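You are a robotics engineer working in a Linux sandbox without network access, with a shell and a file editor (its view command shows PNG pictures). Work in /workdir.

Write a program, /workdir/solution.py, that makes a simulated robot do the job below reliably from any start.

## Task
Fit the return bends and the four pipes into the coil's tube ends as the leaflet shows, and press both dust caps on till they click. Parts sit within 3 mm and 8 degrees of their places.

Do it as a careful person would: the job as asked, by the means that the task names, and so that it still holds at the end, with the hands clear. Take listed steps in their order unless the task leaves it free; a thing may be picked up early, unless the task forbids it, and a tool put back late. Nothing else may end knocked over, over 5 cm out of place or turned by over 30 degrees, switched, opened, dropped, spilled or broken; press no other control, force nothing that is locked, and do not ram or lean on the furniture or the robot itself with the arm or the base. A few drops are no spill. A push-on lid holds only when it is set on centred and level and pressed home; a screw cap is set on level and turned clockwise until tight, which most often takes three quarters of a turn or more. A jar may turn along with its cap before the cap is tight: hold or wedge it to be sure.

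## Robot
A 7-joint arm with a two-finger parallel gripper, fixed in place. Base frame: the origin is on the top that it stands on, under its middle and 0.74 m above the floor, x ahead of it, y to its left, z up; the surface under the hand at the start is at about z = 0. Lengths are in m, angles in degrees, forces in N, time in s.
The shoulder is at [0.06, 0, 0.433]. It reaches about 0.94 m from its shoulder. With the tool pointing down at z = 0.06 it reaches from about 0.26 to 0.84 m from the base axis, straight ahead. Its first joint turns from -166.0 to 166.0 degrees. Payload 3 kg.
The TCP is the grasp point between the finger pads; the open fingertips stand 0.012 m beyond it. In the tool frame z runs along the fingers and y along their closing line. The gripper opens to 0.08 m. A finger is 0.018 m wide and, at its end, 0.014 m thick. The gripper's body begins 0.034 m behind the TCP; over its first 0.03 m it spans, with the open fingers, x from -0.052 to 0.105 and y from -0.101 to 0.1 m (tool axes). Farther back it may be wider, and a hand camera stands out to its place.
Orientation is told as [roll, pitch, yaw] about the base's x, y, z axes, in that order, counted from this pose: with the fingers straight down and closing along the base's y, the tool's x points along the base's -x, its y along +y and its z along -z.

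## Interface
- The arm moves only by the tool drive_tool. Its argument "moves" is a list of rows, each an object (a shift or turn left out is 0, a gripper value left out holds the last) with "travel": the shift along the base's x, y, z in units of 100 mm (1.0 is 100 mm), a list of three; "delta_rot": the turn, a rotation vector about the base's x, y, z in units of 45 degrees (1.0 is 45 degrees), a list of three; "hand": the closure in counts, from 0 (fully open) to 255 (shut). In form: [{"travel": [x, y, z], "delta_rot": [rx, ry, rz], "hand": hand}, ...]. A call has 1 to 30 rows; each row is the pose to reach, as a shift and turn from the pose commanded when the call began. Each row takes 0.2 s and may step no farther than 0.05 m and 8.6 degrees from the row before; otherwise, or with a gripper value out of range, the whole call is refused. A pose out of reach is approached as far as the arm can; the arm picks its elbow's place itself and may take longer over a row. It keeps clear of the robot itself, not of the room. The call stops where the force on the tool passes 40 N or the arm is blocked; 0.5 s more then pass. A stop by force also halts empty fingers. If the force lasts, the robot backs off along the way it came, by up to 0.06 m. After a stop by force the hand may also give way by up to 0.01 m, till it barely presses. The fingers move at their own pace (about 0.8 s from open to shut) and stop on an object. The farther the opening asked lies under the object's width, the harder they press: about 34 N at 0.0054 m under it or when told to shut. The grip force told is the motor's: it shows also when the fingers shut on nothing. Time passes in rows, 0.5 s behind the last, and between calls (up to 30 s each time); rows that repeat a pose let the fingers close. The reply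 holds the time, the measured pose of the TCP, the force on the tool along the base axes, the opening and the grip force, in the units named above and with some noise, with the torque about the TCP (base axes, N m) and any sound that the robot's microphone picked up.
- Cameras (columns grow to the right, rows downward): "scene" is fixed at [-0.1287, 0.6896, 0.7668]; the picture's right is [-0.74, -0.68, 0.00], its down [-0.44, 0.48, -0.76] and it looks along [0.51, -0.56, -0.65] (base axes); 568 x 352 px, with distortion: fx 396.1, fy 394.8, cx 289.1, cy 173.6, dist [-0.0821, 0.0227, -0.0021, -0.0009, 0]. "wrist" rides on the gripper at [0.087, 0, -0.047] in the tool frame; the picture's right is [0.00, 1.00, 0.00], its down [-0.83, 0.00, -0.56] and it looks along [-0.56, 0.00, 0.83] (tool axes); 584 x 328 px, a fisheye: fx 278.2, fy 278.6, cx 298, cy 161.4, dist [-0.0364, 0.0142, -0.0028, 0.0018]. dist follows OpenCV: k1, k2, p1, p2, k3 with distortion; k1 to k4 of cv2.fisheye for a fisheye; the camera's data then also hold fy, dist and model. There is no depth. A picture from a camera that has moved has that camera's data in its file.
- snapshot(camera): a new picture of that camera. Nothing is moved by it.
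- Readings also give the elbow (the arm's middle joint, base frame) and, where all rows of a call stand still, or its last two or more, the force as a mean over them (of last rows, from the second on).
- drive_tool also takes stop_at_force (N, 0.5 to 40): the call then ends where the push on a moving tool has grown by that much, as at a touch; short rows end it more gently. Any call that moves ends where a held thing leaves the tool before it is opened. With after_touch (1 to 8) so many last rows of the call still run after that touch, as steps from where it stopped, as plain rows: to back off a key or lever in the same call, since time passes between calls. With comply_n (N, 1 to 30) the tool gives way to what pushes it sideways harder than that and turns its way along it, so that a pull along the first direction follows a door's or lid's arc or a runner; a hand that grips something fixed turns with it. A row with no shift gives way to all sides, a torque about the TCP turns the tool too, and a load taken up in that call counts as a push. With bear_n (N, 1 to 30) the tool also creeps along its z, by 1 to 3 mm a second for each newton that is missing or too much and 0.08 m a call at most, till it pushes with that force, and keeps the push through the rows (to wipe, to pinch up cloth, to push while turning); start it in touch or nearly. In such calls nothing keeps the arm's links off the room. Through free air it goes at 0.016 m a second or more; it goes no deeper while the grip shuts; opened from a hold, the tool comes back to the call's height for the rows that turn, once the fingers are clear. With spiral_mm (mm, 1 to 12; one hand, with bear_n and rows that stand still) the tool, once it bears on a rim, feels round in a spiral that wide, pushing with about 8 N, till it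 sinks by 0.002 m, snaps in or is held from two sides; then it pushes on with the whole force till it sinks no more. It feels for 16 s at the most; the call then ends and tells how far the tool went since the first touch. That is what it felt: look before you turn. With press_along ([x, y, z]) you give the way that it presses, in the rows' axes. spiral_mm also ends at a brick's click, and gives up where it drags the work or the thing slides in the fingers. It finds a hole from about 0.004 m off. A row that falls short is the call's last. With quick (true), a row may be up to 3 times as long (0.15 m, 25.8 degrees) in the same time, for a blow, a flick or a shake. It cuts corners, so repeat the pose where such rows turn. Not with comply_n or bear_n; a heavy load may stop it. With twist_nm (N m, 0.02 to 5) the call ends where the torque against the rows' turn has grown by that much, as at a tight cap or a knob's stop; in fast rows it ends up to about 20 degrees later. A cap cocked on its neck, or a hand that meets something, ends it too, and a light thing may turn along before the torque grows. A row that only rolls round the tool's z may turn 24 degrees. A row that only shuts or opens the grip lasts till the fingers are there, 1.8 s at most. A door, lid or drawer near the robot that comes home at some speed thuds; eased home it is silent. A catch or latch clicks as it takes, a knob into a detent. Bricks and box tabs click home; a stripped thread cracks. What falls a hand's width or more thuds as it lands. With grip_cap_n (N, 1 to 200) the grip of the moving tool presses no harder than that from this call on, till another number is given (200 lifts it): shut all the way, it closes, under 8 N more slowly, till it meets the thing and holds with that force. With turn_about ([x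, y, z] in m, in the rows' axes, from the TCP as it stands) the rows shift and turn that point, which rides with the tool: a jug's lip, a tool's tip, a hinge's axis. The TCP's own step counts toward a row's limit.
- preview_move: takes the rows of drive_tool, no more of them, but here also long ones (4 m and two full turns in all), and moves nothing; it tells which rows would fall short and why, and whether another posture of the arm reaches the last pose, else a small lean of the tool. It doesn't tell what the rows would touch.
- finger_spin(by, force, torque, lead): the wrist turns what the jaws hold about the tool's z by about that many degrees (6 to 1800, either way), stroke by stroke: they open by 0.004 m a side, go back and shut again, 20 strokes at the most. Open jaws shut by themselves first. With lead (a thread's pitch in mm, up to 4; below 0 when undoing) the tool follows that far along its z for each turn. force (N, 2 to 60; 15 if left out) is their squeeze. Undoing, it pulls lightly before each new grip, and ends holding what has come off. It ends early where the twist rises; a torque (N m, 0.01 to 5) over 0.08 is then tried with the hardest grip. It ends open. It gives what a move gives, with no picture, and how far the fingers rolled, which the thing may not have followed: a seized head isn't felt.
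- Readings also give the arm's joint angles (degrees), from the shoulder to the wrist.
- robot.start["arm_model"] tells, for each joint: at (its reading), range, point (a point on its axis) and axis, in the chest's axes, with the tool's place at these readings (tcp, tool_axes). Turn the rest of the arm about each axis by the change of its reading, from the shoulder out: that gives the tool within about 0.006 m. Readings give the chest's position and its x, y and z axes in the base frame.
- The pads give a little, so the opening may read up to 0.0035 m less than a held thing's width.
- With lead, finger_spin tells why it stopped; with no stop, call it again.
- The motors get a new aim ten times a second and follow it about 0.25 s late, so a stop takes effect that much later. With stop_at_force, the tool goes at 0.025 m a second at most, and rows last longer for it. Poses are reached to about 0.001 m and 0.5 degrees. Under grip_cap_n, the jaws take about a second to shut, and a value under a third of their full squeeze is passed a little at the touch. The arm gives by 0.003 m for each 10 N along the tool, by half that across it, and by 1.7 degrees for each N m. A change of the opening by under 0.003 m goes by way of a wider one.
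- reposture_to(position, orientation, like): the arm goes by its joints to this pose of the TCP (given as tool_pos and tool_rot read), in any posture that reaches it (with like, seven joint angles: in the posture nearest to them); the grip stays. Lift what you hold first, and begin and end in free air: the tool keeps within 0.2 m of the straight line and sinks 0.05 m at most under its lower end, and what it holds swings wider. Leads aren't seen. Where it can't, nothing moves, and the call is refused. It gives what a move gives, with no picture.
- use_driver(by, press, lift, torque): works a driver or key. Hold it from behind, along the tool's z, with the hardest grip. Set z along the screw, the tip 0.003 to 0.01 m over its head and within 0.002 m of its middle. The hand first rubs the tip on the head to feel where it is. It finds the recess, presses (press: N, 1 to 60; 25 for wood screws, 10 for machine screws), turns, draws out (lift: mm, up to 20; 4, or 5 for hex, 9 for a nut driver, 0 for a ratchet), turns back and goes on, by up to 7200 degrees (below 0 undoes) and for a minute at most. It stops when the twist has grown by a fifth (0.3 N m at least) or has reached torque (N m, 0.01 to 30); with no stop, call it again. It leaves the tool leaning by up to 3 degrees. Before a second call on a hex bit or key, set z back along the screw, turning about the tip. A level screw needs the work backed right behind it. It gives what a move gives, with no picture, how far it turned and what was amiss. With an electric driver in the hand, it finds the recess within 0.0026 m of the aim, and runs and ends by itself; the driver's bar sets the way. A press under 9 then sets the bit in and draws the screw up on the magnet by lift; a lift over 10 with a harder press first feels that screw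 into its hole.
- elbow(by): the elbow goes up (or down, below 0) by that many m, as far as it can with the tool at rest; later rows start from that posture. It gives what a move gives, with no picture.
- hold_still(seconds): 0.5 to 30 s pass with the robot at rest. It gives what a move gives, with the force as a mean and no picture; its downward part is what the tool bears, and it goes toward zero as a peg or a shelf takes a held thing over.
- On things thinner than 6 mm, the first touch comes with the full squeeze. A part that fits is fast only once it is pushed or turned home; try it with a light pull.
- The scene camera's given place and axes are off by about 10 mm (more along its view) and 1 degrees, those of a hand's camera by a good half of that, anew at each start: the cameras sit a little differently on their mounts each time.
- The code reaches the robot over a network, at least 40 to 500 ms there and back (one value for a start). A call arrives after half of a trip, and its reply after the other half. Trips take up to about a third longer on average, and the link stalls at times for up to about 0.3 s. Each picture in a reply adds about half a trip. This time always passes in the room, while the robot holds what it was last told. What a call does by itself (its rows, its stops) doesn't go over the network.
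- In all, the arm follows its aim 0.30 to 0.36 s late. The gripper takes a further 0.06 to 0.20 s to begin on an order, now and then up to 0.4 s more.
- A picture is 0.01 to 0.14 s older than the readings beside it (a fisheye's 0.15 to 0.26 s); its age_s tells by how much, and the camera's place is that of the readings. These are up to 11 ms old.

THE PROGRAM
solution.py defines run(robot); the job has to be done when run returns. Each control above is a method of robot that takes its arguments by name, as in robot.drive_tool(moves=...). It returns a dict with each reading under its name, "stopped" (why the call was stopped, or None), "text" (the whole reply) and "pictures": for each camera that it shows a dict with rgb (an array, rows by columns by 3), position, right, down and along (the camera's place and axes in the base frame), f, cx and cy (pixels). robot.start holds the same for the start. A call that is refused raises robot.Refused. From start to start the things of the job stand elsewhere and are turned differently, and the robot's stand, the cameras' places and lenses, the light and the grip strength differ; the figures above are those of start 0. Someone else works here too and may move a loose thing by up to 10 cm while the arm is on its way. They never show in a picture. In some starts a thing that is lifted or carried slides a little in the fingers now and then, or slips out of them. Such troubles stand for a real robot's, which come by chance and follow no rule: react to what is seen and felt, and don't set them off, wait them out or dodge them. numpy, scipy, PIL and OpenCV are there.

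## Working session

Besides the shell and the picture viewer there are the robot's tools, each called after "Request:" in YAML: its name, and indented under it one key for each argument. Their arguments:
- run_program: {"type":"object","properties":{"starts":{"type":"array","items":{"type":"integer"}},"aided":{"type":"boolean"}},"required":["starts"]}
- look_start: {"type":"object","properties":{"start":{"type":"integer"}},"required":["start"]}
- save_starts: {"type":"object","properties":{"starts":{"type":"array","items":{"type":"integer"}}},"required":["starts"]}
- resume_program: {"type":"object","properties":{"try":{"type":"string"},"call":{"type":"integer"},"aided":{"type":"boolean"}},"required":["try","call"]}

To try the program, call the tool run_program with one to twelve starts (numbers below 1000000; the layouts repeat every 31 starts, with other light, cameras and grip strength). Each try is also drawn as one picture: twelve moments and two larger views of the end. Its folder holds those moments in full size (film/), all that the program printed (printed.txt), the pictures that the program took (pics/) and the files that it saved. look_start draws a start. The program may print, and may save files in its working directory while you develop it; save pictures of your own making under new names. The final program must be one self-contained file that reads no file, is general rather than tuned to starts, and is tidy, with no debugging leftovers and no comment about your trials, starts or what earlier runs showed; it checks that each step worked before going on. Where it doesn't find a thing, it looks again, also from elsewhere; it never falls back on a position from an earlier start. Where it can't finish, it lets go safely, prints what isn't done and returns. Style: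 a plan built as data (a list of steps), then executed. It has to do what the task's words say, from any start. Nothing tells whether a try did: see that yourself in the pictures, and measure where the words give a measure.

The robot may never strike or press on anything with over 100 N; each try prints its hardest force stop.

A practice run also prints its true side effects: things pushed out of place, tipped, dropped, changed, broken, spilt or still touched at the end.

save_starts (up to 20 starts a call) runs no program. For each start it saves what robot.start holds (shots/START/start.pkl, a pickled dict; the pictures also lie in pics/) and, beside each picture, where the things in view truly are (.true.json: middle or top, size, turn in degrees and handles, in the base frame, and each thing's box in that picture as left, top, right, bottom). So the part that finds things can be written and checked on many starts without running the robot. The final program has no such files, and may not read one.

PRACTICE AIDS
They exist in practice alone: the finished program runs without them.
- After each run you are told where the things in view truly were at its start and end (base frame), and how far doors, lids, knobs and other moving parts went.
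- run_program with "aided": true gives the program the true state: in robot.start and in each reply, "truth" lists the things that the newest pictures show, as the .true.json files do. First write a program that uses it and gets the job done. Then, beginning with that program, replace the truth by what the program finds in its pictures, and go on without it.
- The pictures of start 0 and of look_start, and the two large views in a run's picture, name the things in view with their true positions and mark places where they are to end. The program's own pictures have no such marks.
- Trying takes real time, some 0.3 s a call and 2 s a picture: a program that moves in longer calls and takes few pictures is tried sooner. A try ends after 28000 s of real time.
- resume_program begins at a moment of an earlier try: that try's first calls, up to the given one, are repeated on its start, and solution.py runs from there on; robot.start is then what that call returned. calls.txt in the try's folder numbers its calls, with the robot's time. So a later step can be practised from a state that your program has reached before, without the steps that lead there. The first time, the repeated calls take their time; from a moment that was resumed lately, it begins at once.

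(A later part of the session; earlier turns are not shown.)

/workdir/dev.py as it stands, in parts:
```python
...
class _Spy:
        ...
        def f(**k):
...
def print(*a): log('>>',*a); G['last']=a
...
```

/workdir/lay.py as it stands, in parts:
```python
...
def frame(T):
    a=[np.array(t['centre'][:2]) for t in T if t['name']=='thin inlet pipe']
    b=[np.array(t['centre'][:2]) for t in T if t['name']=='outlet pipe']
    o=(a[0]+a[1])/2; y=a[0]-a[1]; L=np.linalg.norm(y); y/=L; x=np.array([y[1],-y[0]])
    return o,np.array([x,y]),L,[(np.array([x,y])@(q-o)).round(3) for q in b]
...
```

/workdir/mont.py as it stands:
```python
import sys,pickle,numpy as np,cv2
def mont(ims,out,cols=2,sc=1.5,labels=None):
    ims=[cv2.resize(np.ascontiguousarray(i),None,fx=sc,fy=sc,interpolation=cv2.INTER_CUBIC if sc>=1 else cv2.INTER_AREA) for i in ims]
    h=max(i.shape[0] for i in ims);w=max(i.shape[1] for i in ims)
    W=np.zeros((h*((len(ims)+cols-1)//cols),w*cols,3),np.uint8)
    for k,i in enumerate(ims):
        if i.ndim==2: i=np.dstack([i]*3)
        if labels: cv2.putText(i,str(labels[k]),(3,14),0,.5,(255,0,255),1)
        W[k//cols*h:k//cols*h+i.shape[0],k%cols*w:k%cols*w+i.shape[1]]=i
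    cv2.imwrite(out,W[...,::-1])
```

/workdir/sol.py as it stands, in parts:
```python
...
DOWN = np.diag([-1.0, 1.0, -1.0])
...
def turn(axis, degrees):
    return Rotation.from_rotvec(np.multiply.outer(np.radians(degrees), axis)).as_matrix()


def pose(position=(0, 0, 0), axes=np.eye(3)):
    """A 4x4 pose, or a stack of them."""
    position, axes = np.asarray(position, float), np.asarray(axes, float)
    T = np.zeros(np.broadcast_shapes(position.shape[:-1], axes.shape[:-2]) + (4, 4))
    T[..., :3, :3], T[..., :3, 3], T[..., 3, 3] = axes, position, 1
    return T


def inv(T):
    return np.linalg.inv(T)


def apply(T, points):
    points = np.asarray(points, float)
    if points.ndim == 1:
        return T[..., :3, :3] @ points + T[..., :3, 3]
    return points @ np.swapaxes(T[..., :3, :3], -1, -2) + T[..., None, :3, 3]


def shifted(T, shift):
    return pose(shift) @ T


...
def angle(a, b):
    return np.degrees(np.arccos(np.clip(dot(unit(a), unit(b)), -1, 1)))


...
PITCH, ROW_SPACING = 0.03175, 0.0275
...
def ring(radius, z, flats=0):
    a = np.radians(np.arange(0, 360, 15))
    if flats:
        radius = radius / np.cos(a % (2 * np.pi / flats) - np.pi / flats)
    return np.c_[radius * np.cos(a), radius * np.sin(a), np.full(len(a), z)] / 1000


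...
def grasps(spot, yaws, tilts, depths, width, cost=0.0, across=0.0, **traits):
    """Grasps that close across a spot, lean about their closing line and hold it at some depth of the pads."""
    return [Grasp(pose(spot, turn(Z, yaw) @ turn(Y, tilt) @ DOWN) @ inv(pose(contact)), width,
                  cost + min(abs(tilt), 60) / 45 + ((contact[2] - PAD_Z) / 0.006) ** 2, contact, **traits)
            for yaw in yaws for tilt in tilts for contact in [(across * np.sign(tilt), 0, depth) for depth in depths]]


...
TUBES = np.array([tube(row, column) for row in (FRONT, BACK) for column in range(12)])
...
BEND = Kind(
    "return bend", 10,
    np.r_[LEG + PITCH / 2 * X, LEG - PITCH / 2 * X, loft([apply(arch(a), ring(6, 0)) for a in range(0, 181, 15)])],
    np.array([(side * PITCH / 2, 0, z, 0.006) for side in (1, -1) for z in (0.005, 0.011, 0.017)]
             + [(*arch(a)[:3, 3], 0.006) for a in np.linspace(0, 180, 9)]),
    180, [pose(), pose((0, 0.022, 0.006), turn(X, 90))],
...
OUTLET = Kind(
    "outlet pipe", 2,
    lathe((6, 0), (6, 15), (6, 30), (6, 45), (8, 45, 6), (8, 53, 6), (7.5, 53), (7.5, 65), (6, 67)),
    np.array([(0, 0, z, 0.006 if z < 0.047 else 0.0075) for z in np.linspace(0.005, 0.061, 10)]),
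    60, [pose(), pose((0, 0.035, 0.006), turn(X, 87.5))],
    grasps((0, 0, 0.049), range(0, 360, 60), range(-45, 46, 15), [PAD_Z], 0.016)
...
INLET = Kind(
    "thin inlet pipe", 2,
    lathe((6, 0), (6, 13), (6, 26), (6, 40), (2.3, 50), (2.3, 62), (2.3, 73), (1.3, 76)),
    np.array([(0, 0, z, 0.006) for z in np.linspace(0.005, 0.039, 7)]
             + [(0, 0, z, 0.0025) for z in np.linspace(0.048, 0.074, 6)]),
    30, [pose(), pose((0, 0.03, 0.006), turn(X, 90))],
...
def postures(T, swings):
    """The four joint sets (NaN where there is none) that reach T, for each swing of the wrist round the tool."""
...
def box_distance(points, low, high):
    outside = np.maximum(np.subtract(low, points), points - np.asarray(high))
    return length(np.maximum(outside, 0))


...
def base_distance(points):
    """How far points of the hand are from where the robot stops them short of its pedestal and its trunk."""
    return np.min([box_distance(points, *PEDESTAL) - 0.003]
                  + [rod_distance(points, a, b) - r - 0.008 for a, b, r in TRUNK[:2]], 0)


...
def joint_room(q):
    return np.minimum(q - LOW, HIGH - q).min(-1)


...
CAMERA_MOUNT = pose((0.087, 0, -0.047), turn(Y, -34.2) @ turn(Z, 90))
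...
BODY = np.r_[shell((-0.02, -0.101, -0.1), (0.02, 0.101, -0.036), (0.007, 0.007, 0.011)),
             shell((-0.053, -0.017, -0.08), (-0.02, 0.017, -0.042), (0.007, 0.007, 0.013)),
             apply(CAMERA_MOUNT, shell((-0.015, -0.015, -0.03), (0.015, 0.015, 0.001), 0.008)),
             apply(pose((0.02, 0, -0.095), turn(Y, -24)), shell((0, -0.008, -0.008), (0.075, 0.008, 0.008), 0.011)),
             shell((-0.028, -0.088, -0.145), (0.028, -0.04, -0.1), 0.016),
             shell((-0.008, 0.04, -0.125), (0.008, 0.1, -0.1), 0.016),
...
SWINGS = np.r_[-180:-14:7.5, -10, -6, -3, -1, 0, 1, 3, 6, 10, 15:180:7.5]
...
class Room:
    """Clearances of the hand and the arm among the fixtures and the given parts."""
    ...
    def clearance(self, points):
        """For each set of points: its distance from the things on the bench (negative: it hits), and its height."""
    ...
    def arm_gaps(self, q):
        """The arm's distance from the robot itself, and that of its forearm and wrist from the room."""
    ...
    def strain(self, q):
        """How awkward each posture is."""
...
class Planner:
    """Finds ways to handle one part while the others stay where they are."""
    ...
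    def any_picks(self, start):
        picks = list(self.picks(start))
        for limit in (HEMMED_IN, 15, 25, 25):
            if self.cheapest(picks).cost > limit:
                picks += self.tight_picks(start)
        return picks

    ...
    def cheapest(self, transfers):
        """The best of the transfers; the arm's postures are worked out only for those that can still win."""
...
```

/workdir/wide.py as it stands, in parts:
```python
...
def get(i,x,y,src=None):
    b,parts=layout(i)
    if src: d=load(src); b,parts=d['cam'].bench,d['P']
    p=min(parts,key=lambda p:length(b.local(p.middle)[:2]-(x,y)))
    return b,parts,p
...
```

```bash
cd /workdir; cat src/c_kin.py; grep -n "0.124\|-0.12[0-9] " runs/028_start76/log.txt | head
```

```text
# ---------------------------------------------------------------- the arm's geometry

SHOULDER = np.array([0.06, 0.0, 0.433])
UPPER_ARM, FOREARM, ELBOW_CRANK, WRIST_CRANK, WRIST_TO_TCP = 0.316, 0.384, 0.0825, 0.088, 0.207
LINKS = [pose(a * X, turn(X, alpha)) @ pose(d * Z)
         for a, d, alpha in [(0, 0, 0), (0, 0, -90), (0, UPPER_ARM, 90), (ELBOW_CRANK, 0, 90),
                             (-ELBOW_CRANK, FOREARM, -90), (0, 0, 90), (WRIST_CRANK, 0, 90)]]
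# A link's angle is SIGN * the joint's reading + ZERO.
SIGN = np.array([1, 1, 1, -1, 1, -1, 1])
ZERO = np.array([0, 0, 0, 0, 0, 180, 180])
LOW, HIGH = np.array([(-164, 164), (-99, 99), (-164, 164), (6, 174), (-164, 164), (-33, 179), (-209, 119)], float).T
# Balls that fill the forearm, the wrist and the hand: (link, x, y, z, radius).
BALLS = np.array(
    [(3, 0, 0, z, 0.06) for z in (-0.05, 0.05)] + [(3, -0.0825, 0.08, 0, 0.06)]
    + [(4, 0, 0, -0.23, 0.06), (4, 0, 0.05, -0.17, 0.045), (4, 0, 0.075, -0.12, 0.035),
       (4, 0, 0.085, -0.07, 0.035), (4, 0, 0.08, 0, 0.05), (4, 0, 0.035, 0, 0.05)]
    + [(5, 0, 0, 0, 0.05), (5, 0.045, 0, 0, 0.05), (5, 0.088, 0.038, 0, 0.047)]
    + [(6, 0, 0, z, 0.046) for z in (0, 0.035, 0.075)] + [(6, 0, -0.062, 0.085, 0.028), (6, 0, 0.07, 0.095, 0.02)]
    + [(6, 0, y, z, 0.025) for y in np.linspace(-0.08, 0.08, 7) for z in (0.125, 0.153)]
    + [(6, 0.09, 0, 0.148, 0.022), (6, 0.06, 0, 0.13, 0.014), (6, -0.038, 0, 0.14, 0.022)])
PEDESTAL = ((-0.2, -0.14, 0.07), (0.15, 0.21, 0.1))
# The robot's foot, trunk and camera pole: (one end, other end, radius).
TRUNK = [((0.06, 0, 0.11), (0.06, 0, 0.16), 0.078), ((0.06, 0, 0.16), (0.06, 0, 0.433), 0.062),
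         ((0.0, 0, 0.13), (-0.02, 0, 0.13), 0.085), ((-0.16, 0.16, 0), (-0.16, 0.16, 1.5), 0.028)]
# The limbs that later links may run into: (link, one end, other end, radius, the first of those later links).
LIMBS = [(1, (0, 0, -0.07), (0, 0, 0.07), 0.062, 4), (0, (0, 0, -0.13), (0, -0.06, 0), 0.062, 4),
         (1, (0, 0, 0.06), (0, -0.15, 0), 0.062, 5), (2, (0, 0, -0.2), (0, 0, -0.06), 0.06, 5),
         (4, (0, 0, -0.3), (0, 0, -0.22), 0.06, 6), (4, (0, 0.05, -0.18), (0, 0.085, -0.08), 0.032, 6)]


def link_poses(q):
    spin = np.radians(SIGN * q + ZERO)[:, :, None]
    cos, sin, T, poses = np.cos(spin), np.sin(spin), np.tile(pose(SHOULDER), (len(q), 1, 1)), []
    for k, link in enumerate(LINKS):
        T = (T.reshape(-1, 4) @ link).reshape(-1, 4, 4)
        x, y = T[:, :, 0].copy(), T[:, :, 1].copy()
        T[:, :, 0], T[:, :, 1] = x * cos[:, k] + y * sin[:, k], y * cos[:, k] - x * sin[:, k]
        poses.append(T)
    return poses


def tool_pose(q):
    return link_poses(np.atleast_2d(q))[-1] @ pose(WRIST_TO_TCP * Z)


def postures(T, swings):
    """The four joint sets (NaN where there is none) that reach T, for each swing of the wrist round the tool."""
    a, d3, d5 = ELBOW_CRANK, UPPER_ARM, FOREARM
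    t7 = np.radians(swings - heading(-apply(inv(T), SHOULDER)))[:, None]
    x6 = T[..., :3, 0] * np.cos(t7) - T[..., :3, 1] * np.sin(t7)
    y6 = np.broadcast_to(-T[..., :3, 2], x6.shape)
    z6 = np.cross(x6, y6)
    reach = T[..., :3, 3] + WRIST_TO_TCP * y6 - WRIST_CRANK * x6 - SHOULDER
    along, across = d3 * d5 - a * a, a * (d3 + d5)
    rx, ry = dot(reach, x6), dot(reach, y6)
    with np.errstate(invalid="ignore"):
        cosine = (dot(reach, reach) - 2 * a * a - d3 ** 2 - d5 ** 2) / (2 * np.hypot(along, across))
        t4 = -np.arctan2(across, along) - np.arccos(cosine)
        c4, s4 = np.cos(t4)[:, None], np.sin(t4)[:, None]
        vx, vy = a * c4 + d3 * s4 - a, d5 - a * s4 + d3 * c4
        spread = np.arccos(vy[:, 0] / np.hypot(rx, ry))
    found = []
    for t6 in (np.arctan2(rx, ry) + spread, np.arctan2(rx, ry) - spread):
        y4 = x6 * np.sin(t6)[:, None] + y6 * np.cos(t6)[:, None]
        x4 = (reach - vy * y4) / vx
        z4 = np.cross(x4, y4)
        t5 = np.arctan2(dot(z6, x4), dot(z6, z4))
        x3, z3 = x4 * c4 - y4 * s4, x4 * s4 + y4 * c4
        t1, t2 = np.arctan2(z3[:, 1], z3[:, 0]), np.arccos(np.clip(z3[:, 2], -1, 1))
        t3 = np.arctan2(-z4[:, 2], -x3[:, 2])
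        found += [np.c_[t1, t2, t3, t4, t5, t6, t7], np.c_[t1 + np.pi, -t2, t3 + np.pi, t4, t5, t6, t7]]
    middle = (LOW + HIGH) / 2
    return ((np.degrees(np.stack(found, 1)) - ZERO) * SIGN - middle + 180) % 360 - 180 + middle


def follow(q, T):
    """The postures that q become when the tool moves a short way to T with the least joint motion."""
    for _ in range(4):
        links = np.stack(link_poses(q), 1)
        tool = links[:, -1] @ pose(WRIST_TO_TCP * Z)
        axes = links[:, :, :3, 2] * SIGN[:, None]
        rates = np.concatenate([np.cross(axes, tool[:, None, :3, 3] - links[:, :, :3, 3]), axes], 2)
        spin = np.cross(tool[:, :3, :3], T[None, :3, :3], axis=1).sum(2) / 2
        error = np.c_[T[:3, 3] - tool[:, :3, 3], spin][:, :, None]
        q = q + np.degrees(rates @ np.linalg.solve(rates.swapaxes(1, 2) @ rates + 1e-5 * np.eye(6), error))[:, :, 0]
    return q, np.abs(error).max((1, 2)) < 0.002


def box_distance(points, low, high):
    outside = np.maximum(np.subtract(low, points), points - np.asarray(high))
    return length(np.maximum(outside, 0))


def rod_distance(points, a, b):
    way, offset = np.subtract(b, a), points - np.asarray(a)
    return length(offset - np.clip(dot(offset, way) / dot(way, way), 0, 1)[..., None] * way)


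def base_distance(points):
    """How far points of the hand are from where the robot stops them short of its pedestal and its trunk."""
    return np.min([box_distance(points, *PEDESTAL) - 0.003]
                  + [rod_distance(points, a, b) - r - 0.008 for a, b, r in TRUNK[:2]], 0)


def arm_balls(q):
    """Where the balls are in the postures q, and their least distance from the rest of the robot."""
    links = link_poses(q)
    balls = np.concatenate([apply(links[k], BALLS[BALLS[:, 0] == k, 1:4]) for k in range(3, 7)], 1)
    gaps = [box_distance(balls, *PEDESTAL)] + [rod_distance(balls, a, b) - r for a, b, r in TRUNK]
    gaps = [gap + 0.012 * (BALLS[:, 3] > 0.1) for gap in gaps]  # the hand's balls bulge out of it
    for link, a, b, r, first in LIMBS:
        gap = rod_distance(balls, apply(links[link], a)[:, None], apply(links[link], b)[:, None]) - r
        gaps.append(np.where(BALLS[:, 0] >= first, gap, 1))
    return balls, (np.min(gaps, 0) - BALLS[:, 4]).min(1)


def joint_room(q):
    return np.minimum(q - LOW, HIGH - q).min(-1)


def shell(low, high, spacing):
    """Points all over a box's faces, except for the one that looks towards the wrist."""
    counts = np.ceil(np.subtract(high, low) / spacing).astype(int) + 1
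    points = grid(*map(np.linspace, low, high, counts))
    return points[(points == low)[:, :2].any(1) | (points == high).any(1)]


# The hand in the tool frame. FINGER is the left one, shut.
WIDEST = 0.08
CAMERA_MOUNT = pose((0.087, 0, -0.047), turn(Y, -34.2) @ turn(Z, 90))
FINGER = shell((-0.009, 0, -0.036), (0.009, 0.014, 0.012), 0.0036)
FINGER[:, 0] *= np.interp(FINGER[:, 2], (-0.024, -0.005), (1.17, 1))
FINGER[:, 1] *= np.interp(FINGER[:, 2], (-0.024, -0.005), (1.85, 1))
BODY = np.r_[shell((-0.02, -0.101, -0.1), (0.02, 0.101, -0.036), (0.007, 0.007, 0.011)),
             shell((-0.053, -0.017, -0.08), (-0.02, 0.017, -0.042), (0.007, 0.007, 0.013)),
             apply(CAMERA_MOUNT, shell((-0.015, -0.015, -0.03), (0.015, 0.015, 0.001), 0.008)),
             apply(pose((0.02, 0, -0.095), turn(Y, -24)), shell((0, -0.008, -0.008), (0.075, 0.008, 0.008), 0.011)),
             shell((-0.028, -0.088, -0.145), (0.028, -0.04, -0.1), 0.016),
             shell((-0.008, 0.04, -0.125), (0.008, 0.1, -0.1), 0.016),
             np.concatenate([ring(46, z) for z in range(-170, -99, 14)])]


def finger_points(gap):
    left = FINGER + np.multiply.outer(gap, Y / 2)[..., None, :]
    return np.concatenate([left, left * (1, -1, 1)], -2)


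def bite(balls, radii):
    """The gap at which the pads meet balls that are given in the tool frame, and the slope of the worse contact."""
    slope = box_distance(balls[..., ::2], (-0.009, -0.036), (0.009, 0.012)) / radii
    bulge = np.where(slope < 1, radii * np.abs(1 - slope ** 2) ** 0.5, -1)
    ends = np.array([bulge + balls[..., 1], bulge - balls[..., 1]])
    return np.maximum(ends.max(-1).sum(0), 0), np.where(ends == ends.max(-1, keepdims=True), slope, 0).max((0, -1))


def hand_boxes(gap):
    boxes = [((-0.022, -0.103, -0.1), (0.022, 0.103, -0.033))]
    for thick, start, end in ((0.0155, -0.007, 0.0125), (0.022, -0.016, -0.005), (0.028, -0.036, -0.013)):
        boxes += both_sides((-0.0105, gap / 2 + 0.001, start), (0.0105, gap / 2 + thick, end))
    return boxes


def load_points(gap, held=None):
    """Points of the fingers and of the part that they hold."""
    return np.r_[finger_points(gap)[::5], held.pieces.reshape(-1, 3)[::5] if held else np.zeros((0, 3))]

4: 309 c111 p27 == bend across the rows 1  [-0.05  -0.124  0.03 ] t2 cost 12.2 7.3 0.3 w40 [ 0.  3. 43.] tilt13 DETOUR [ 0.11 -0.52  0.  ] t0
19: 703 c306 p49 == back-row bend 1  [-0.122  0.458  0.023] t0 cost 1.2 0.4 0.5 w44 [ 0.  3. 30.] tilt30 
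```

```bash
cd /workdir; ls runs/040_start138/pics | grep png | sort -n | sed -n 25,40p; python3 - <<'E'
from mont import mont
import cv2,glob
fs=sorted(glob.glob('runs/040_start138/pics/*_wrist.png'),key=lambda f:int(f.split('/')[-1].split('_')[0]))
sel=fs[25:31]
print(sel)
mont([cv2.imread(f) for f in sel],'pics/l14.png',2,1.4,[f[-13:] for f in sel])
E
sed -n 1,12p runs/028_start76/log.txt | cut -c1-220; cat off.py | head -40
```

```text
127_wrist.png
130_wrist.png
134_wrist.png
137_wrist.png
140_wrist.png
146_wrist.png
158_wrist.png
162_wrist.png
166_wrist.png
171_wrist.png
174_wrist.png
177_wrist.png
183_wrist.png
209_wrist.png
213_wrist.png
237_wrist.png
['runs/040_start138/pics/134_wrist.png', 'runs/040_start138/pics/137_wrist.png', 'runs/040_start138/pics/140_wrist.png', 'runs/040_start138/pics/146_wrist.png', 'runs/040_start138/pics/158_wrist.png', 'runs/040_start138/pics/162_wrist.png']
 205 c71 p20 == bend across the rows 1  [-0.071  0.075  0.027] t12 cost 2.1 3.4 0.2 w12 [-1.  0. 40.] tilt15 DETOUR [-0.21  0.25  0.  ] t0
 230 c89 p21   . drive_tool stopped in row 4: TOUCH; the commanded pose now lies on the row's line, as far along as the tool got []  [-0.2, 0.6, 1.4] 
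 249 c101 p24 >> a return bend had to be moved first
 309 c111 p27 == bend across the rows 1  [-0.05  -0.124  0.03 ] t2 cost 12.2 7.3 0.3 w40 [ 0.  3. 43.] tilt13 DETOUR [ 0.11 -0.52  0.  ] t0
 342 c123 p28 !REFUSED reposture_to it found no way there; nothing moved [-11.  32. -28. 145.  11.   9.  89.] [  4.6 -33.2  -0.6 147.7 105.3 -16.2  75.9]
 342 c123 p28 !REFUSED reposture_to it found no way there; nothing moved [ -3.  -1. -14. 146.  58.  -4.  83.] [  4.6 -33.2  -0.6 147.7 105.3 -16.2  75.9]
 372 c145 p31 >> a return bend had to be moved first
 393 c145 p31 == bend across the rows 1  [-0.037 -0.401  0.023] t0 cost 1.2 0.3 1.4 w12 [-1.  0. 40.] tilt15 
 440 c172 p33 == bend across the rows 2  [0.107 0.181 0.023] t0 cost 0.4 0.3 0.4 w44 [ 0.  1. 26.] tilt10 
 463 c194 p34   . drive_tool stopped in row 6: TOUCH; the commanded pose now lies on the row's line, as far along as the tool got []  [0.7, -0.3, 1.0] 
 463 c194 p34   press False 12.1
 465 c195 p34 >> the return bend does not go down all the way
# offline layouts from truth
from dl import *
import lay
K={k.name:k for k in KINDS}
def layout(i):
    T=lay.things(i); o,R,L,b=lay.frame(T); F=pose((*o,0),turn(Z,heading(R[0])))@pose((-.05,0,0))
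    foot=np.full(MAP_SIZE[1],.398); ys=MAP_CORNER[1]+np.arange(MAP_SIZE[1])/1000
    parts=[Part(k,F@pose(h)) for k,h in STAND_HOLES]
    for t in T:
        c=np.array(t['centre']); l=apply(inv(F),c)
        if t['name'] in('leaflet','circuit chart'): foot[np.abs(ys-l[1])<max(t['size'][:2])/2+.01]=.175
        if t['name']=='dust cap': parts.append(Part(CAP,pose((*c[:2],0),F[:3,:3])))
        if t['name']=='return bend':
            C=[pose(c,turn(Z,t['yaw'])@turn(X if t['tilt']>40 else Y,s*t['tilt']))@pose(-.022*Z) for s in(1,-1)]
            rm=Room(Bench(F),[])
            C.sort(key=lambda T:np.maximum(rm.height(apply(T,BEND.pieces.reshape(-1,3)))-apply(T,BEND.pieces.reshape(-1,3))[:,2],0).sum())
            parts.append(Part(BEND,C[0]))
    bare=apply(F,grid(np.arange(-.25,.12,.004),np.arange(-.55,.55,.004),[0])); l=apply(inv(F),bare)
    bare=bare[(np.min([box_distance(l,*b) for b in FIXTURES],0)>.05)&(box_distance(bare,*PEDESTAL)>.05)]
    return Bench(F,foot,bare),parts
if __name__=='__main__':
  for i in map(int,sys.argv[1:]):
    b,parts=layout(i); near=np.array([0,0,0,130,0,50,0.]); t=time.time(); out=[]
    P=TUBE_PLACES+CAP_PLACES
    def late(p):
        k=max(j for j,pl in enumerate(P) if pl.kind is p.kind)
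        return min(Planner(b,p.kind,[Part(pl.kind,b.frame@pl.pose) for pl in P[:k]]+[o for o in parts if KINDS.index(o.kind)>KINDS.index(p.kind)],near).transfer(p.pose,b.frame@P[k].pose).cost,15)
    L={p:late(p) for p in parts}
    for pl in P:
        goal=b.frame@pl.pose; loose=[p for p in parts if p.kind is pl.kind and not p.place]
        if not loose: out.append('-'); parts.append(Part(pl.kind,goal,pl)); continue
        C=[(Planner(b,p.kind,[o for o in parts if o is not p],near).transfer(p.pose,goal),p) for p in loose]
        tr,p=min(C,key=lambda c:c[0].cost-1.2*L[c[1]])
        s='%.1f'%tr.cost
        if tr.cost>6:
            s+='(%s t%d r%.2f'%(b.local(p.middle)[:2].round(2),angle(p.pose[:3,2],Z),length((p.middle-SHOULDER)[:2]))
            if tr.stops: s+=' s%.1f %.1f %.1f'%(tr.surcharge,*[x.cost for x in tr.stops])
            else: s+=' detour %.1f'%Planner(b,p.kind,[o for o in parts if o is not p],near).detour(p.pose,goal).cost
            s+=')'
        out.append(s); p.pose,p.place=goal,pl
```

View /workdir/pics/l14.png

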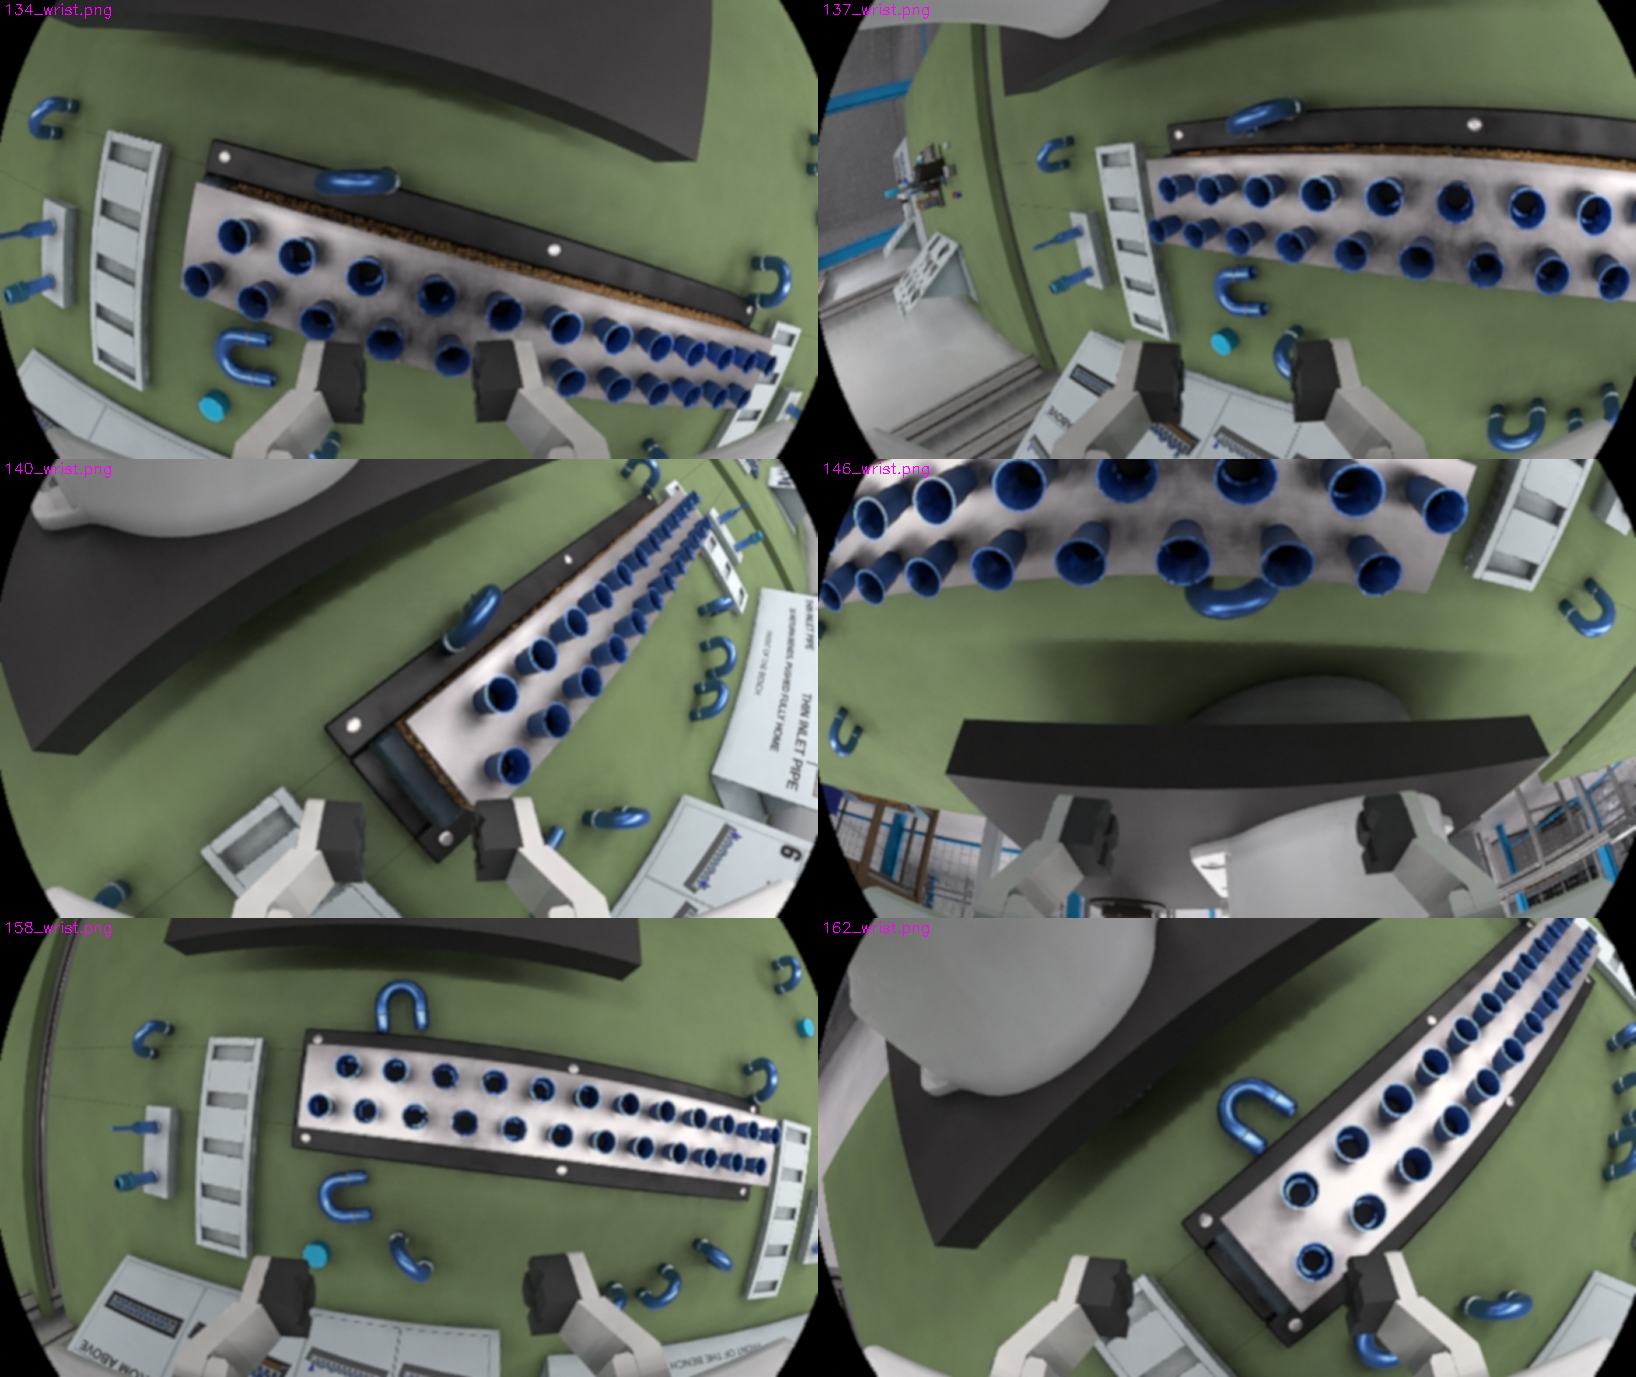

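```bash
cd /workdir; cat > t14.py <<'E'
from wide import *
b,parts,p=get(14,-.05,-.12,'11_14')
print(p.pose.round(4), b.frame.round(4))
room=Room(b,[o for o in parts if o.kind in(OUTLET,INLET)])
rims=apply(b.frame,np.concatenate([ring(8.7,0)+t for t in TUBES]))
def rimgap(tools):
    l=apply(inv(tools),rims)
    g=box_distance(l,(-.02,-.101,-.1),(.02,.101,-.036)).min(1)
    c=box_distance(apply(inv(tools@CAMERA_MOUNT),rims),(-0.015, -0.015, -0.03), (0.015, 0.015, 0.001)).min(1)
    return g,c
for h in (.0305,.028,.026,.024,.022):
  out=[]
  for yaw in (90,270):
    for tilt in range(-24,25,2):
      for across in np.arange(-.006,.0061,.002):
        for tw in (-12,-8,-4,0,4,8,12):
          T=p.pose@pose((0,0,h),turn(Z,yaw+tw)@turn(Y,tilt)@DOWN)@pose((-across,0,-.012))
          out.append((T,yaw,tilt,across,tw))
  tools=np.array([o[0] for o in out]); g,c=rimgap(tools); ped=base_distance(apply(tools,BODY)).min(1); cl=room.clearance(apply(tools,BODY))[0]
  m=np.minimum(np.minimum(g,c),ped)*(cl>=0)
  R=[]
  for n in np.argsort(-m)[:150]:
    q=postures(tools[n],SWINGS).reshape(-1,7); q=q[joint_room(q)>1]
    if len(q):
        own,rm=room.arm_gaps(q); s=room.strain(q); a=s.argmin()
        R.append((m[n],out[n][1:],g[n],c[n],ped[n],s[a],own[a],rm[a],q[a].round(),tools[n][:3,0].round(1)))
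  print('h',h)
  for r in [r for r in R if np.isfinite(r[5])][:4]+[r for r in R if np.isfinite(r[5]) and r[1][3]==0][:2]: print('  %.4f'%r[0],np.round(r[1],3),'rim %.4f cam %.4f ped %.4f strain %.1f own %.3f rm %.3f'%r[2:8],r[8],r[9])
E
python3 t14.py
```

```text
[[-0.2809 -0.9595  0.0191  0.1997]
 [ 0.9596 -0.2805  0.0221  0.0755]
 [-0.0158  0.0246  0.9996  0.0077]
 [ 0.      0.      0.      1.    ]] [[ 1.      0.0014  0.      0.2499]
 [-0.0014  1.      0.      0.2   ]
 [ 0.      0.      1.      0.0004]
 [ 0.      0.      0.      1.    ]]
h 0.0305
  0.0067 [90.    -8.    -0.006 -4.   ] rim 0.0070 cam 0.0206 ped 0.0067 strain 4.1 own 0.028 rm 0.084 [ 71.  36. -17. 162. 120.  18. 103.] [ 1.   0.2 -0.2]
  0.0065 [90.    -8.    -0.006 -8.   ] rim 0.0065 cam 0.0229 ped 0.0074 strain 4.2 own 0.028 rm 0.093 [ -25.   38.   20.  162. -120.   18.  -74.] [ 1.   0.1 -0.2]
  0.0063 [ 90.    -10.     -0.004   0.   ] rim 0.0063 cam 0.0168 ped 0.0064 strain 3.8 own 0.030 rm 0.079 [ 62.  35. -10. 161. 116.  13. 100.] [ 0.9  0.3 -0.2]
  0.0063 [ 90.     -8.     -0.004 -12.   ] rim 0.0064 cam 0.0234 ped 0.0063 strain 4.4 own 0.026 rm 0.092 [ -27.   39.   21.  162. -120.   19.  -71.] [ 1.   0.1 -0.2]
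  0.0063 [ 90.    -10.     -0.004   0.   ] rim 0.0063 cam 0.0168 ped 0.0064 strain 3.8 own 0.030 rm 0.079 [ 62.  35. -10. 161. 116.  13. 100.] [ 0.9  0.3 -0.2]
  0.0062 [90.    -8.    -0.006  0.   ] rim 0.0071 cam 0.0190 ped 0.0062 strain 4.1 own 0.028 rm 0.083 [ 72.  36. -17. 161. 119.  18. 100.] [ 0.9  0.3 -0.2]
h 0.028
  0.0052 [90.    -6.    -0.006 -8.   ] rim 0.0056 cam 0.0222 ped 0.0052 strain 4.8 own 0.024 rm 0.092 [ -32.   40.   25.  162. -124.   23.  -73.] [ 1.   0.1 -0.1]
  0.0048 [90.    -8.    -0.004 -8.   ] rim 0.0048 cam 0.0201 ped 0.0053 strain 4.6 own 0.025 rm 0.090 [ -26.   39.   21.  162. -120.   19.  -74.] [ 1.   0.1 -0.2]
  0.0047 [90.    -8.    -0.004 -4.   ] rim 0.0049 cam 0.0177 ped 0.0047 strain 4.5 own 0.025 rm 0.081 [ 73.  37. -17. 162. 120.  19. 103.] [ 1.   0.2 -0.2]
  0.0047 [ 90.     -6.     -0.006 -12.   ] rim 0.0047 cam 0.0236 ped 0.0061 strain 4.9 own 0.024 rm 0.092 [ -33.   41.   25.  162. -124.   23.  -70.] [ 1.   0.1 -0.1]
  0.0046 [90.    -8.    -0.006  0.   ] rim 0.0046 cam 0.0172 ped 0.0061 strain 4.3 own 0.027 rm 0.080 [ 73.  37. -17. 161. 120.  18. 100.] [ 0.9  0.3 -0.2]
  0.0043 [ 90.    -10.     -0.002   0.   ] rim 0.0043 cam 0.0139 ped 0.0044 strain 4.2 own 0.027 rm 0.077 [ 64.  36. -11. 161. 117.  14. 100.] [ 0.9  0.3 -0.2]
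h 0.026
  0.0040 [ 90.     -4.     -0.006 -12.   ] rim 0.0042 cam 0.0231 ped 0.0040 strain 5.6 own 0.020 rm 0.092 [ -38.   43.   28.  163. -127.   27.  -69.] [ 1.   0.1 -0.1]
  0.0038 [90.    -6.    -0.006  4.   ] rim 0.0038 cam 0.0161 ped 0.0039 strain 5.0 own 0.023 rm 0.081 [ 83.  40. -23. 162. 123.  23.  98.] [ 0.9  0.3 -0.1]
  0.0037 [90.    -6.    -0.006  0.   ] rim 0.0037 cam 0.0168 ped 0.0041 strain 4.9 own 0.023 rm 0.082 [ 82.  40. -23. 162. 123.  23. 101.] [ 1.   0.3 -0.1]
  0.0037 [90.    -6.    -0.006 -4.   ] rim 0.0037 cam 0.0184 ped 0.0045 strain 5.0 own 0.023 rm 0.091 [ -31.   41.   24.  162. -124.   23.  -76.] [ 1.   0.2 -0.1]
  0.0037 [90.    -6.    -0.006  0.   ] rim 0.0037 cam 0.0168 ped 0.0041 strain 4.9 own 0.023 rm 0.082 [ 82.  40. -23. 162. 123.  23. 101.] [ 1.   0.3 -0.1]
  0.0030 [90.    -8.    -0.004  0.   ] rim 0.0030 cam 0.0146 ped 0.0042 strain 4.6 own 0.025 rm 0.079 [ 74.  38. -18. 161. 120.  19. 100.] [ 0.9  0.3 -0.2]
h 0.024
  0.0028 [90.    -4.    -0.006 -8.   ] rim 0.0028 cam 0.0203 ped 0.0031 strain 5.7 own 0.019 rm 0.090 [ -37.   43.   28.  163. -127.   28.  -72.] [ 1.   0.1 -0.1]
  0.0025 [90.    -4.    -0.006 -4.   ] rim 0.0029 cam 0.0180 ped 0.0025 strain 5.7 own 0.019 rm 0.090 [ -36.   43.   27.  163. -127.   27.  -75.] [ 1.   0.2 -0.1]
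  0.0023 [ 90.     -4.     -0.006 -12.   ] rim 0.0023 cam 0.0215 ped 0.0040 strain 5.8 own 0.019 rm 0.090 [ -38.   43.   28.  163. -128.   28.  -69.] [ 1.   0.1 -0.1]
  0.0022 [90.    -6.    -0.004 -4.   ] rim 0.0022 cam 0.0158 ped 0.0026 strain 5.4 own 0.020 rm 0.089 [ -31.   41.   24.  162. -124.   24.  -76.] [ 1.   0.2 -0.1]
  0.0022 [90.    -6.    -0.004  0.   ] rim 0.0025 cam 0.0142 ped 0.0022 strain 5.3 own 0.021 rm 0.080 [ 83.  40. -23. 162. 124.  24. 101.] [ 1.   0.3 -0.1]
  0.0021 [90.    -4.    -0.006  0.   ] rim 0.0031 cam 0.0164 ped 0.0021 strain 5.6 own 0.020 rm 0.083 [ 90.  42. -27. 163. 127.  27. 101.] [ 1.   0.3 -0.1]
h 0.022
  0.0018 [ 90.     -2.     -0.006 -12.   ] rim 0.0018 cam 0.0210 ped 0.0019 strain 6.6 own 0.015 rm 0.089 [ -42.   45.   30.  164. -131.   31.  -67.] [ 1.   0.1 -0.1]
  0.0013 [90.    -4.    -0.006  0.   ] rim 0.0013 cam 0.0149 ped 0.0021 strain 5.8 own 0.019 rm 0.081 [ 90.  43. -27. 163. 127.  28. 101.] [ 1.   0.3 -0.1]
  0.0012 [90.    -4.    -0.006  4.   ] rim 0.0012 cam 0.0142 ped 0.0019 strain 5.7 own 0.019 rm 0.089 [ -34.   43.   27.  163. -127.   28.  -82.] [ 0.9  0.3 -0.1]
  0.0011 [90.    -4.    -0.004 -8.   ] rim 0.0015 cam 0.0178 ped 0.0011 strain 6.2 own 0.016 rm 0.088 [ -38.   44.   28.  163. -128.   28.  -72.] [ 1.   0.1 -0.1]
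  0.0013 [90.    -4.    -0.006  0.   ] rim 0.0013 cam 0.0149 ped 0.0021 strain 5.8 own 0.019 rm 0.081 [ 90.  43. -27. 163. 127.  28. 101.] [ 1.   0.3 -0.1]
  0.0005 [90.    -6.    -0.004  0.   ] rim 0.0005 cam 0.0126 ped 0.0021 strain 5.5 own 0.020 rm 0.078 [ 84.  41. -23. 162. 124.  24. 101.] [ 1.   0.3 -0.1]
```

```bash
cd /workdir; cat dev_n.py; cat dev.py | head -70; cat ed.py; grep -n "def shortfall" -A6 src/a_geom.py; grep -n "def refine" -A28 src/e_vision.py; nproc
```

```text
_ch=Fitter.choose
def _choose(s,pl):
    G['n']=G.get('n',0)+1
    if not any(p.pose[2,2]<.9 and p.middle[2]>.009 for p in s.loose()) and G['n']>3: raise RuntimeError('enough')
    return _ch(s,pl)
Fitter.choose=_choose

# ---- dev wrapper
import time as _time, pickle as _pickle, traceback as _tb
np.set_printoptions(precision=4,suppress=True,linewidth=200)
G={'pics':[],'t0':_time.time(),'calls':0}
_log=open('log.txt','w',buffering=1)
_print=print
def log(*a): _print('%4d c%d p%d'%(_time.time()-G['t0'],G['calls'],len(G['pics'])),*a,file=_log)
class _Spy:
    def __init__(s,r): s.r=r; s.start=r.start; s.Refused=r.Refused
    def __getattr__(s,n):
        def f(**k):
            try: r=getattr(s.r,n)(**k)
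            except s.r.Refused as e:
                log('!REFUSED',n,str(e)[:100],np.round(k.get('like',0)),G['job'].arm.q); raise
            G['calls']+=1
            if 'joint angles' in r: G.setdefault('Q',[]).append((G['calls'],n,len(k.get('moves',[])),k.get('like'),r['joint angles'],r['time_s']))
            if (r.get('stopped') and not ('asked' in r['stopped'] and 'row 1' in r['stopped'] and 'row 1:' not in r['stopped'])) or 'out of reach' in r['text'] or 'would fall short' in r or r.get('heard'):
                log('  .',n,(r.get('stopped') or '').replace('the force on the tool changed by as much as was asked','TOUCH')[:G.get('w',200)],[v for a,v in r.items() if 'reach' in a or 'short' in a],r.get('heard',''),r.get('contact_force'),r.get('joint angles') if 'asked' not in (r.get('stopped') or '') else '')
            if n=='reposture_to' and np.abs(np.subtract(k['like'],r['joint angles']))[[1,3,4,5,6]].max()>8: log('!posture',np.round(k['like']),r['joint angles'])
            if n=='snapshot':
                p=dict(r['pictures'][k['camera']]); a=G['job'].arm
                p['rgb']=cv2.imencode('.webp',np.asarray(p['rgb']),[cv2.IMWRITE_WEBP_QUALITY,101])[1]
                G['pics'].append((p,a.tool,a.gap,r.get('truth')))
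            return r
        return f
def _wrap(cls,name,post=None,pre=None):
    f=getattr(cls,name)
    def g(s,*a,**k):
        if pre: pre(s,*a)
        r=f(s,*a,**k)
        if post: post(s,r,*a)
        return r
    setattr(cls,name,g)
def _tr(kind,T):
    P=kind.pieces.reshape(-1,3); c=apply(T,(P.min(0)+P.max(0))/2)
    t=min([t for t in G['pics'][-1][3] or [] if t['name']==kind.name],key=lambda t:length(c-t['centre']),default=None)
    return '' if t is None else 'ERR %s yaw %.0f tilt %.0f/%d'%(((c-t['centre'])*1000).round(1),(heading(T[:3,0])-t['yaw']+90)%180-90,angle(T[:3,2],Z),t['tilt'])
def _d(A,B): D=inv(A)@B; return '%s %s'%((D[:3,3]*1000).round(1),rotvec(pose(),D).round(1))
_refine=refine
def refine(*a,**k):
    r=_refine(*a,**k); G['m']=r[1]; G.setdefault('ms',[]).append(r[1]); return r
def print(*a): log('>>',*a); G['last']=a
_wrap(Scout,'__init__',lambda s,r,*a:G.update(job=s))
_wrap(Room,'route',lambda s,r,a,b,*x:(r is None) and log('!route',a.round().tolist(),b.round().tolist()))
_wrap(Scout,'take_stock',lambda s,r,v,*a:G.setdefault('stock',[]).append((len(G['pics']),len(v),a,[(p.kind.name,p.pose,p.place and p.place.name) for p in s.parts])) or s.missing() and log('stock missing',[k.name for k in s.missing()]))
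_wrap(Fitter,'choose',lambda s,r,pl:log('==',pl.name,'' if r[0].kind is pl.kind else r[0].kind.name,s.bench.local(r[0].middle).round(3),'t%.0f'%angle(r[0].pose[:3,2],Z),'cost %.1f'%r[1].surcharge,*['%.1f'%x.cost for x in r[1].stops],*(['DETOUR DRAG',s.bench.local(r[1].goal[:3,3]).round(3)] if not r[1].grasp else ['w%.0f'%(r[1].grasp.width*1e3),(r[1].grasp.tool[:3,3]*1e3).round(),'tilt%.0f'%angle(r[1].grasp.tool[:3,2],-Z),'' if r[2] else 'DETOUR %s t%.0f'%(s.bench.local(r[1].goal[:3,3]).round(2),angle(r[1].stops[1].spot[:3,2],Z))])))
_wrap(Fitter,'seated',lambda s,r,p,v:(not r) and log('  seat',r,p.place.name,len(v),'m%.2f'%G['m'],_tr(p.kind,p.pose)))
for _n in ('push_in','press_on'): _wrap(Fitter,_n,lambda s,r,t:(not r or s.held.kind is CAP or abs(s.arm.above(t.tool))>.002) and log('  press',r,'%.1f'%(1e3*s.arm.above(t.tool))))
_run=run
def run(robot):
    try: _run(_Spy(robot))
    except Exception: e=_tb.format_exc().splitlines(); log('!CRASH',*[l.split('line')[1] for l in e if 'File' in l and 'line' in l],e[-1]); _print('CRASH',e[-1])
    finally:
        j=G['job']; b=j.bench
        _pickle.dump(dict(pics=G['pics'],mount=j.camera.mount,bench=b and (b.frame,b.card_foot,b.bare),parts=[(p.kind.name,p.pose) for p in j.parts],extra=G.get('extra'),stock=G.get('stock'),Q=G.get('Q')),open('dump.pkl','wb'))
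        log('end cpu',round(_time.process_time())); _print(str(G.get('last'))[:100])
import sys
def rep(f,a,b):
    f=f if '.' in f else __import__('glob').glob(f'src/{f}_*.py')[0]
    s=open(f).read(); assert s.count(a)==1,(f,s.count(a),a[:80]); open(f,'w').write(s.replace(a,b))
def cut(f,a,z,b):
    "replace from a up to (not including) z; z None = end"
    f=f if '.' in f else __import__('glob').glob(f'src/{f}_*.py')[0]
    s=open(f).read(); assert s.count(a)==1,(f,s.count(a),a[:80]); i=s.index(a); j=s.index(z,i+1) if z else len(s); open(f,'w').write(s[:i]+b+s[j:])
89:def shortfall(value, least, ample):
90-    """0 where the value is ample, rising to 1 at the least allowed, and infinite below that."""
91-    return np.where(value >= least, np.clip((ample - value) / (ample - least), 0, 1) ** 2, np.inf)
92-
243:def refine(part, views, others, give, frame=None, reaches=(5, 3, 2)):
244-    """Fits a part's pose to its outline. Gives the pose and the share of the outline that matches.
245-
246-    give tells how far the pose may be off along (m) and about (degrees) the axes of frame."""
247-    frame = pose(part.middle) if frame is None else frame
248-    give, change = np.r_[give[:3], np.radians(give[3:])], np.zeros(6)
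249-    shape = apply(inv(frame), part.pieces)
250-    clutter = [view.known(others) for view in views]
251-
252-    def misses(x):
253-        return np.concatenate([dot(view.project(apply(nudged(frame, x), points)) - uv, normals)
254-                               for view, (points, uv, normals) in zip(views, matches)])
255-
256-    for reach in reaches:
257-        at, matches, expected = nudged(frame, change), [], 0
258-        for view, mask in zip(views, clutter):
259-            points, uv, normals, count = view.edges(apply(at, shape), mask | view.paint(apply(at, shape)), reach)
260-            matches.append((apply(inv(at), points), uv, normals))
261-            expected += count
262-        if expected < 15:
263-            return part.pose, UNSEEN
264-        change = robust_fit(misses, change, give, reach / 3)
265-    return nudged(frame, change) @ inv(frame) @ part.pose, np.sum(np.abs(misses(change)) < 1.3) / expected
266-
267-
268-def clouds(views, parts, voxels):
269-    """Clusters of the voxels that look warm from all sides and belong to none of the known things."""
270-    masks = [view.strange(parts) for view in views]
271-    voxels = voxels[sum(sample(mask, view.project(voxels)) for view, mask in zip(views, masks)) >= 2]
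2
```

```bash
cd /workdir; cat > t14b.py <<'E'
from wide import *
h=float(sys.argv[1])
b,parts,p=get(14,-.05,-.12,'11_14')
BEND.grasps=[g for g in BEND.grasps if abs(g.width-.04)>1e-6]+(grasps((0,0,h),(90,270),(-10,0,10),[0.0105],0.041 if h<.031 else .04,4.0,inserts=False) if h else [])
F0=b.frame.copy()
for s in range(6):
    rng=np.random.default_rng(s); d=rng.normal(0,.0007,3)*(1,1,.5); b.frame=shifted(F0,d); T=shifted(p.pose,d+rng.normal(0,.0004,3))
    t=time.time()
    pl=Planner(b,BEND,[o for o in parts if o.kind in(OUTLET,INLET)],near,[],rng); pk=pl.any_picks(T); c=pl.cheapest(pk)
    if not c.stops: print(h,'none'); continue
    tool=c.stops[0].tool; l=apply(inv(tool)@T,[(PITCH/2,0,.022),(-PITCH/2,0,.022),(0,0,.022)])
    print(h,len(pk),'cost %.1f %.1f'%(c.surcharge,c.stops[0].cost),'w%.1f'%(c.grasp.width*1e3),'tip above arch centre %.1f'%(l[2,2]*1e3-12),'x',(l[:2,0]*1e3).round(1),'tilt %.0f'%angle(tool[:3,2],-Z),'clear',pl.room.clearance(apply(tool[None],BODY))[0],c.stops[0].hover.round(),'%.0fs'%(time.time()-t),flush=True)
E
(python3 t14b.py 0.032 > o1.txt; python3 t14b.py 0 >> o1.txt) & (python3 t14b.py 0.0295 > o2.txt;  python3 t14b.py 0.0285 >> o2.txt); wait; cat o1.txt o2.txt
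```

```text
0.032 2 cost 8.6 7.6 w40.0 tip above arch centre 6.0 x [4.  8.5] tilt 16 clear [0.003] [-12.  29.  53. 160. 132. -27.  80.] 6s
0.032 3 cost 9.1 7.1 w40.0 tip above arch centre 5.3 x [ 6.9 11.4] tilt 19 clear [0.003] [ -7.  28.  45. 157. 143. -26.  66.] 6s
0.032 4 cost 8.9 7.1 w40.0 tip above arch centre 6.8 x [5.4 9.1] tilt 15 clear [0.0032] [  63.   26.  -49.  162. -130.  -25.  -45.] 6s
0.032 7 cost 7.8 8.2 w43.8 tip above arch centre -0.1 x [ 2.9 10.7] tilt 15 clear [0.003] [-40.  30.  64. 167. 124. -18.  79.] 6s
0.032 1 cost 9.5 7.0 w40.0 tip above arch centre 6.9 x [ 6.2 10.5] tilt 17 clear [0.003] [  61.   26.  -44.  159. -137.  -25.  -34.] 6s
0.032 2 cost 9.5 7.7 w40.0 tip above arch centre 6.2 x [-0.4  6.7] tilt 12 clear [0.003] [  54.   21.  -44.  164. -130.  -20.  -43.] 6s
0.0 1 cost 9.6 7.3 w41.2 tip above arch centre 4.3 x [4.3 9.6] tilt 16 clear [0.003] [  63.   27.  -49.  161. -130.  -26.  -42.] 11s
0.0 none
0.0 none
0.0 1 cost 9.2 7.3 w41.2 tip above arch centre 4.3 x [4.6 9.7] tilt 15 clear [0.003] [  64.   27.  -50.  162. -129.  -25.  -43.] 8s
0.0 none
0.0 none
0.0295 3 cost 9.8 7.2 w41.0 tip above arch centre 5.8 x [4.2 8.9] tilt 16 clear [0.003] [  69.   28.  -51.  160. -131.  -26.  -38.] 6s
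0.0295 1 cost 10.0 8.4 w41.2 tip above arch centre 4.5 x [-4.7  2.9] tilt 8 clear [0.003] [-13.  19.  53. 166. 130. -14.  87.] 5s
0.0295 2 cost 10.1 7.3 w41.0 tip above arch centre 5.8 x [1.7 7.2] tilt 14 clear [0.003] [-31.  31.  66. 165. 121. -25.  86.] 6s
0.0295 1 cost 11.0 8.7 w41.0 tip above arch centre 6.0 x [-6.6  1.3] tilt 6 clear [0.003] [ -4.  15.  50. 169. 124. -12. 101.] 5s
0.0295 1 cost 10.4 7.2 w41.0 tip above arch centre 5.8 x [4.8 9.9] tilt 15 clear [0.003] [  60.   25.  -48.  162. -129.  -25.  -45.] 5s
0.0295 1 cost 10.4 7.2 w41.0 tip above arch centre 5.8 x [3.7 9.8] tilt 16 clear [0.003] [  61.   26.  -48.  162. -130.  -25.  -42.] 6s
0.0285 1 cost 10.2 7.4 w41.0 tip above arch centre 4.8 x [ 6.  10.3] tilt 16 clear [0.003] [  57.   25.  -47.  162. -130.  -25.  -48.] 6s
0.0285 2 cost 10.1 7.3 w41.0 tip above arch centre 4.6 x [ 4.8 10. ] tilt 16 clear [0.003] [  59.   25.  -47.  162. -130.  -25.  -45.] 6s
0.0285 none
0.0285 2 cost 9.7 7.2 w41.2 tip above arch centre 4.3 x [ 4.6 10.8] tilt 16 clear [0.003] [  66.   28.  -50.  161. -130.  -26.  -38.] 5s
0.0285 1 cost 10.8 9.4 w41.0 tip above arch centre 5.0 x [-5.6  2. ] tilt 8 clear [0.003] [-10.  18.  52. 167. 130. -14.  89.] 6s
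0.0285 none
```

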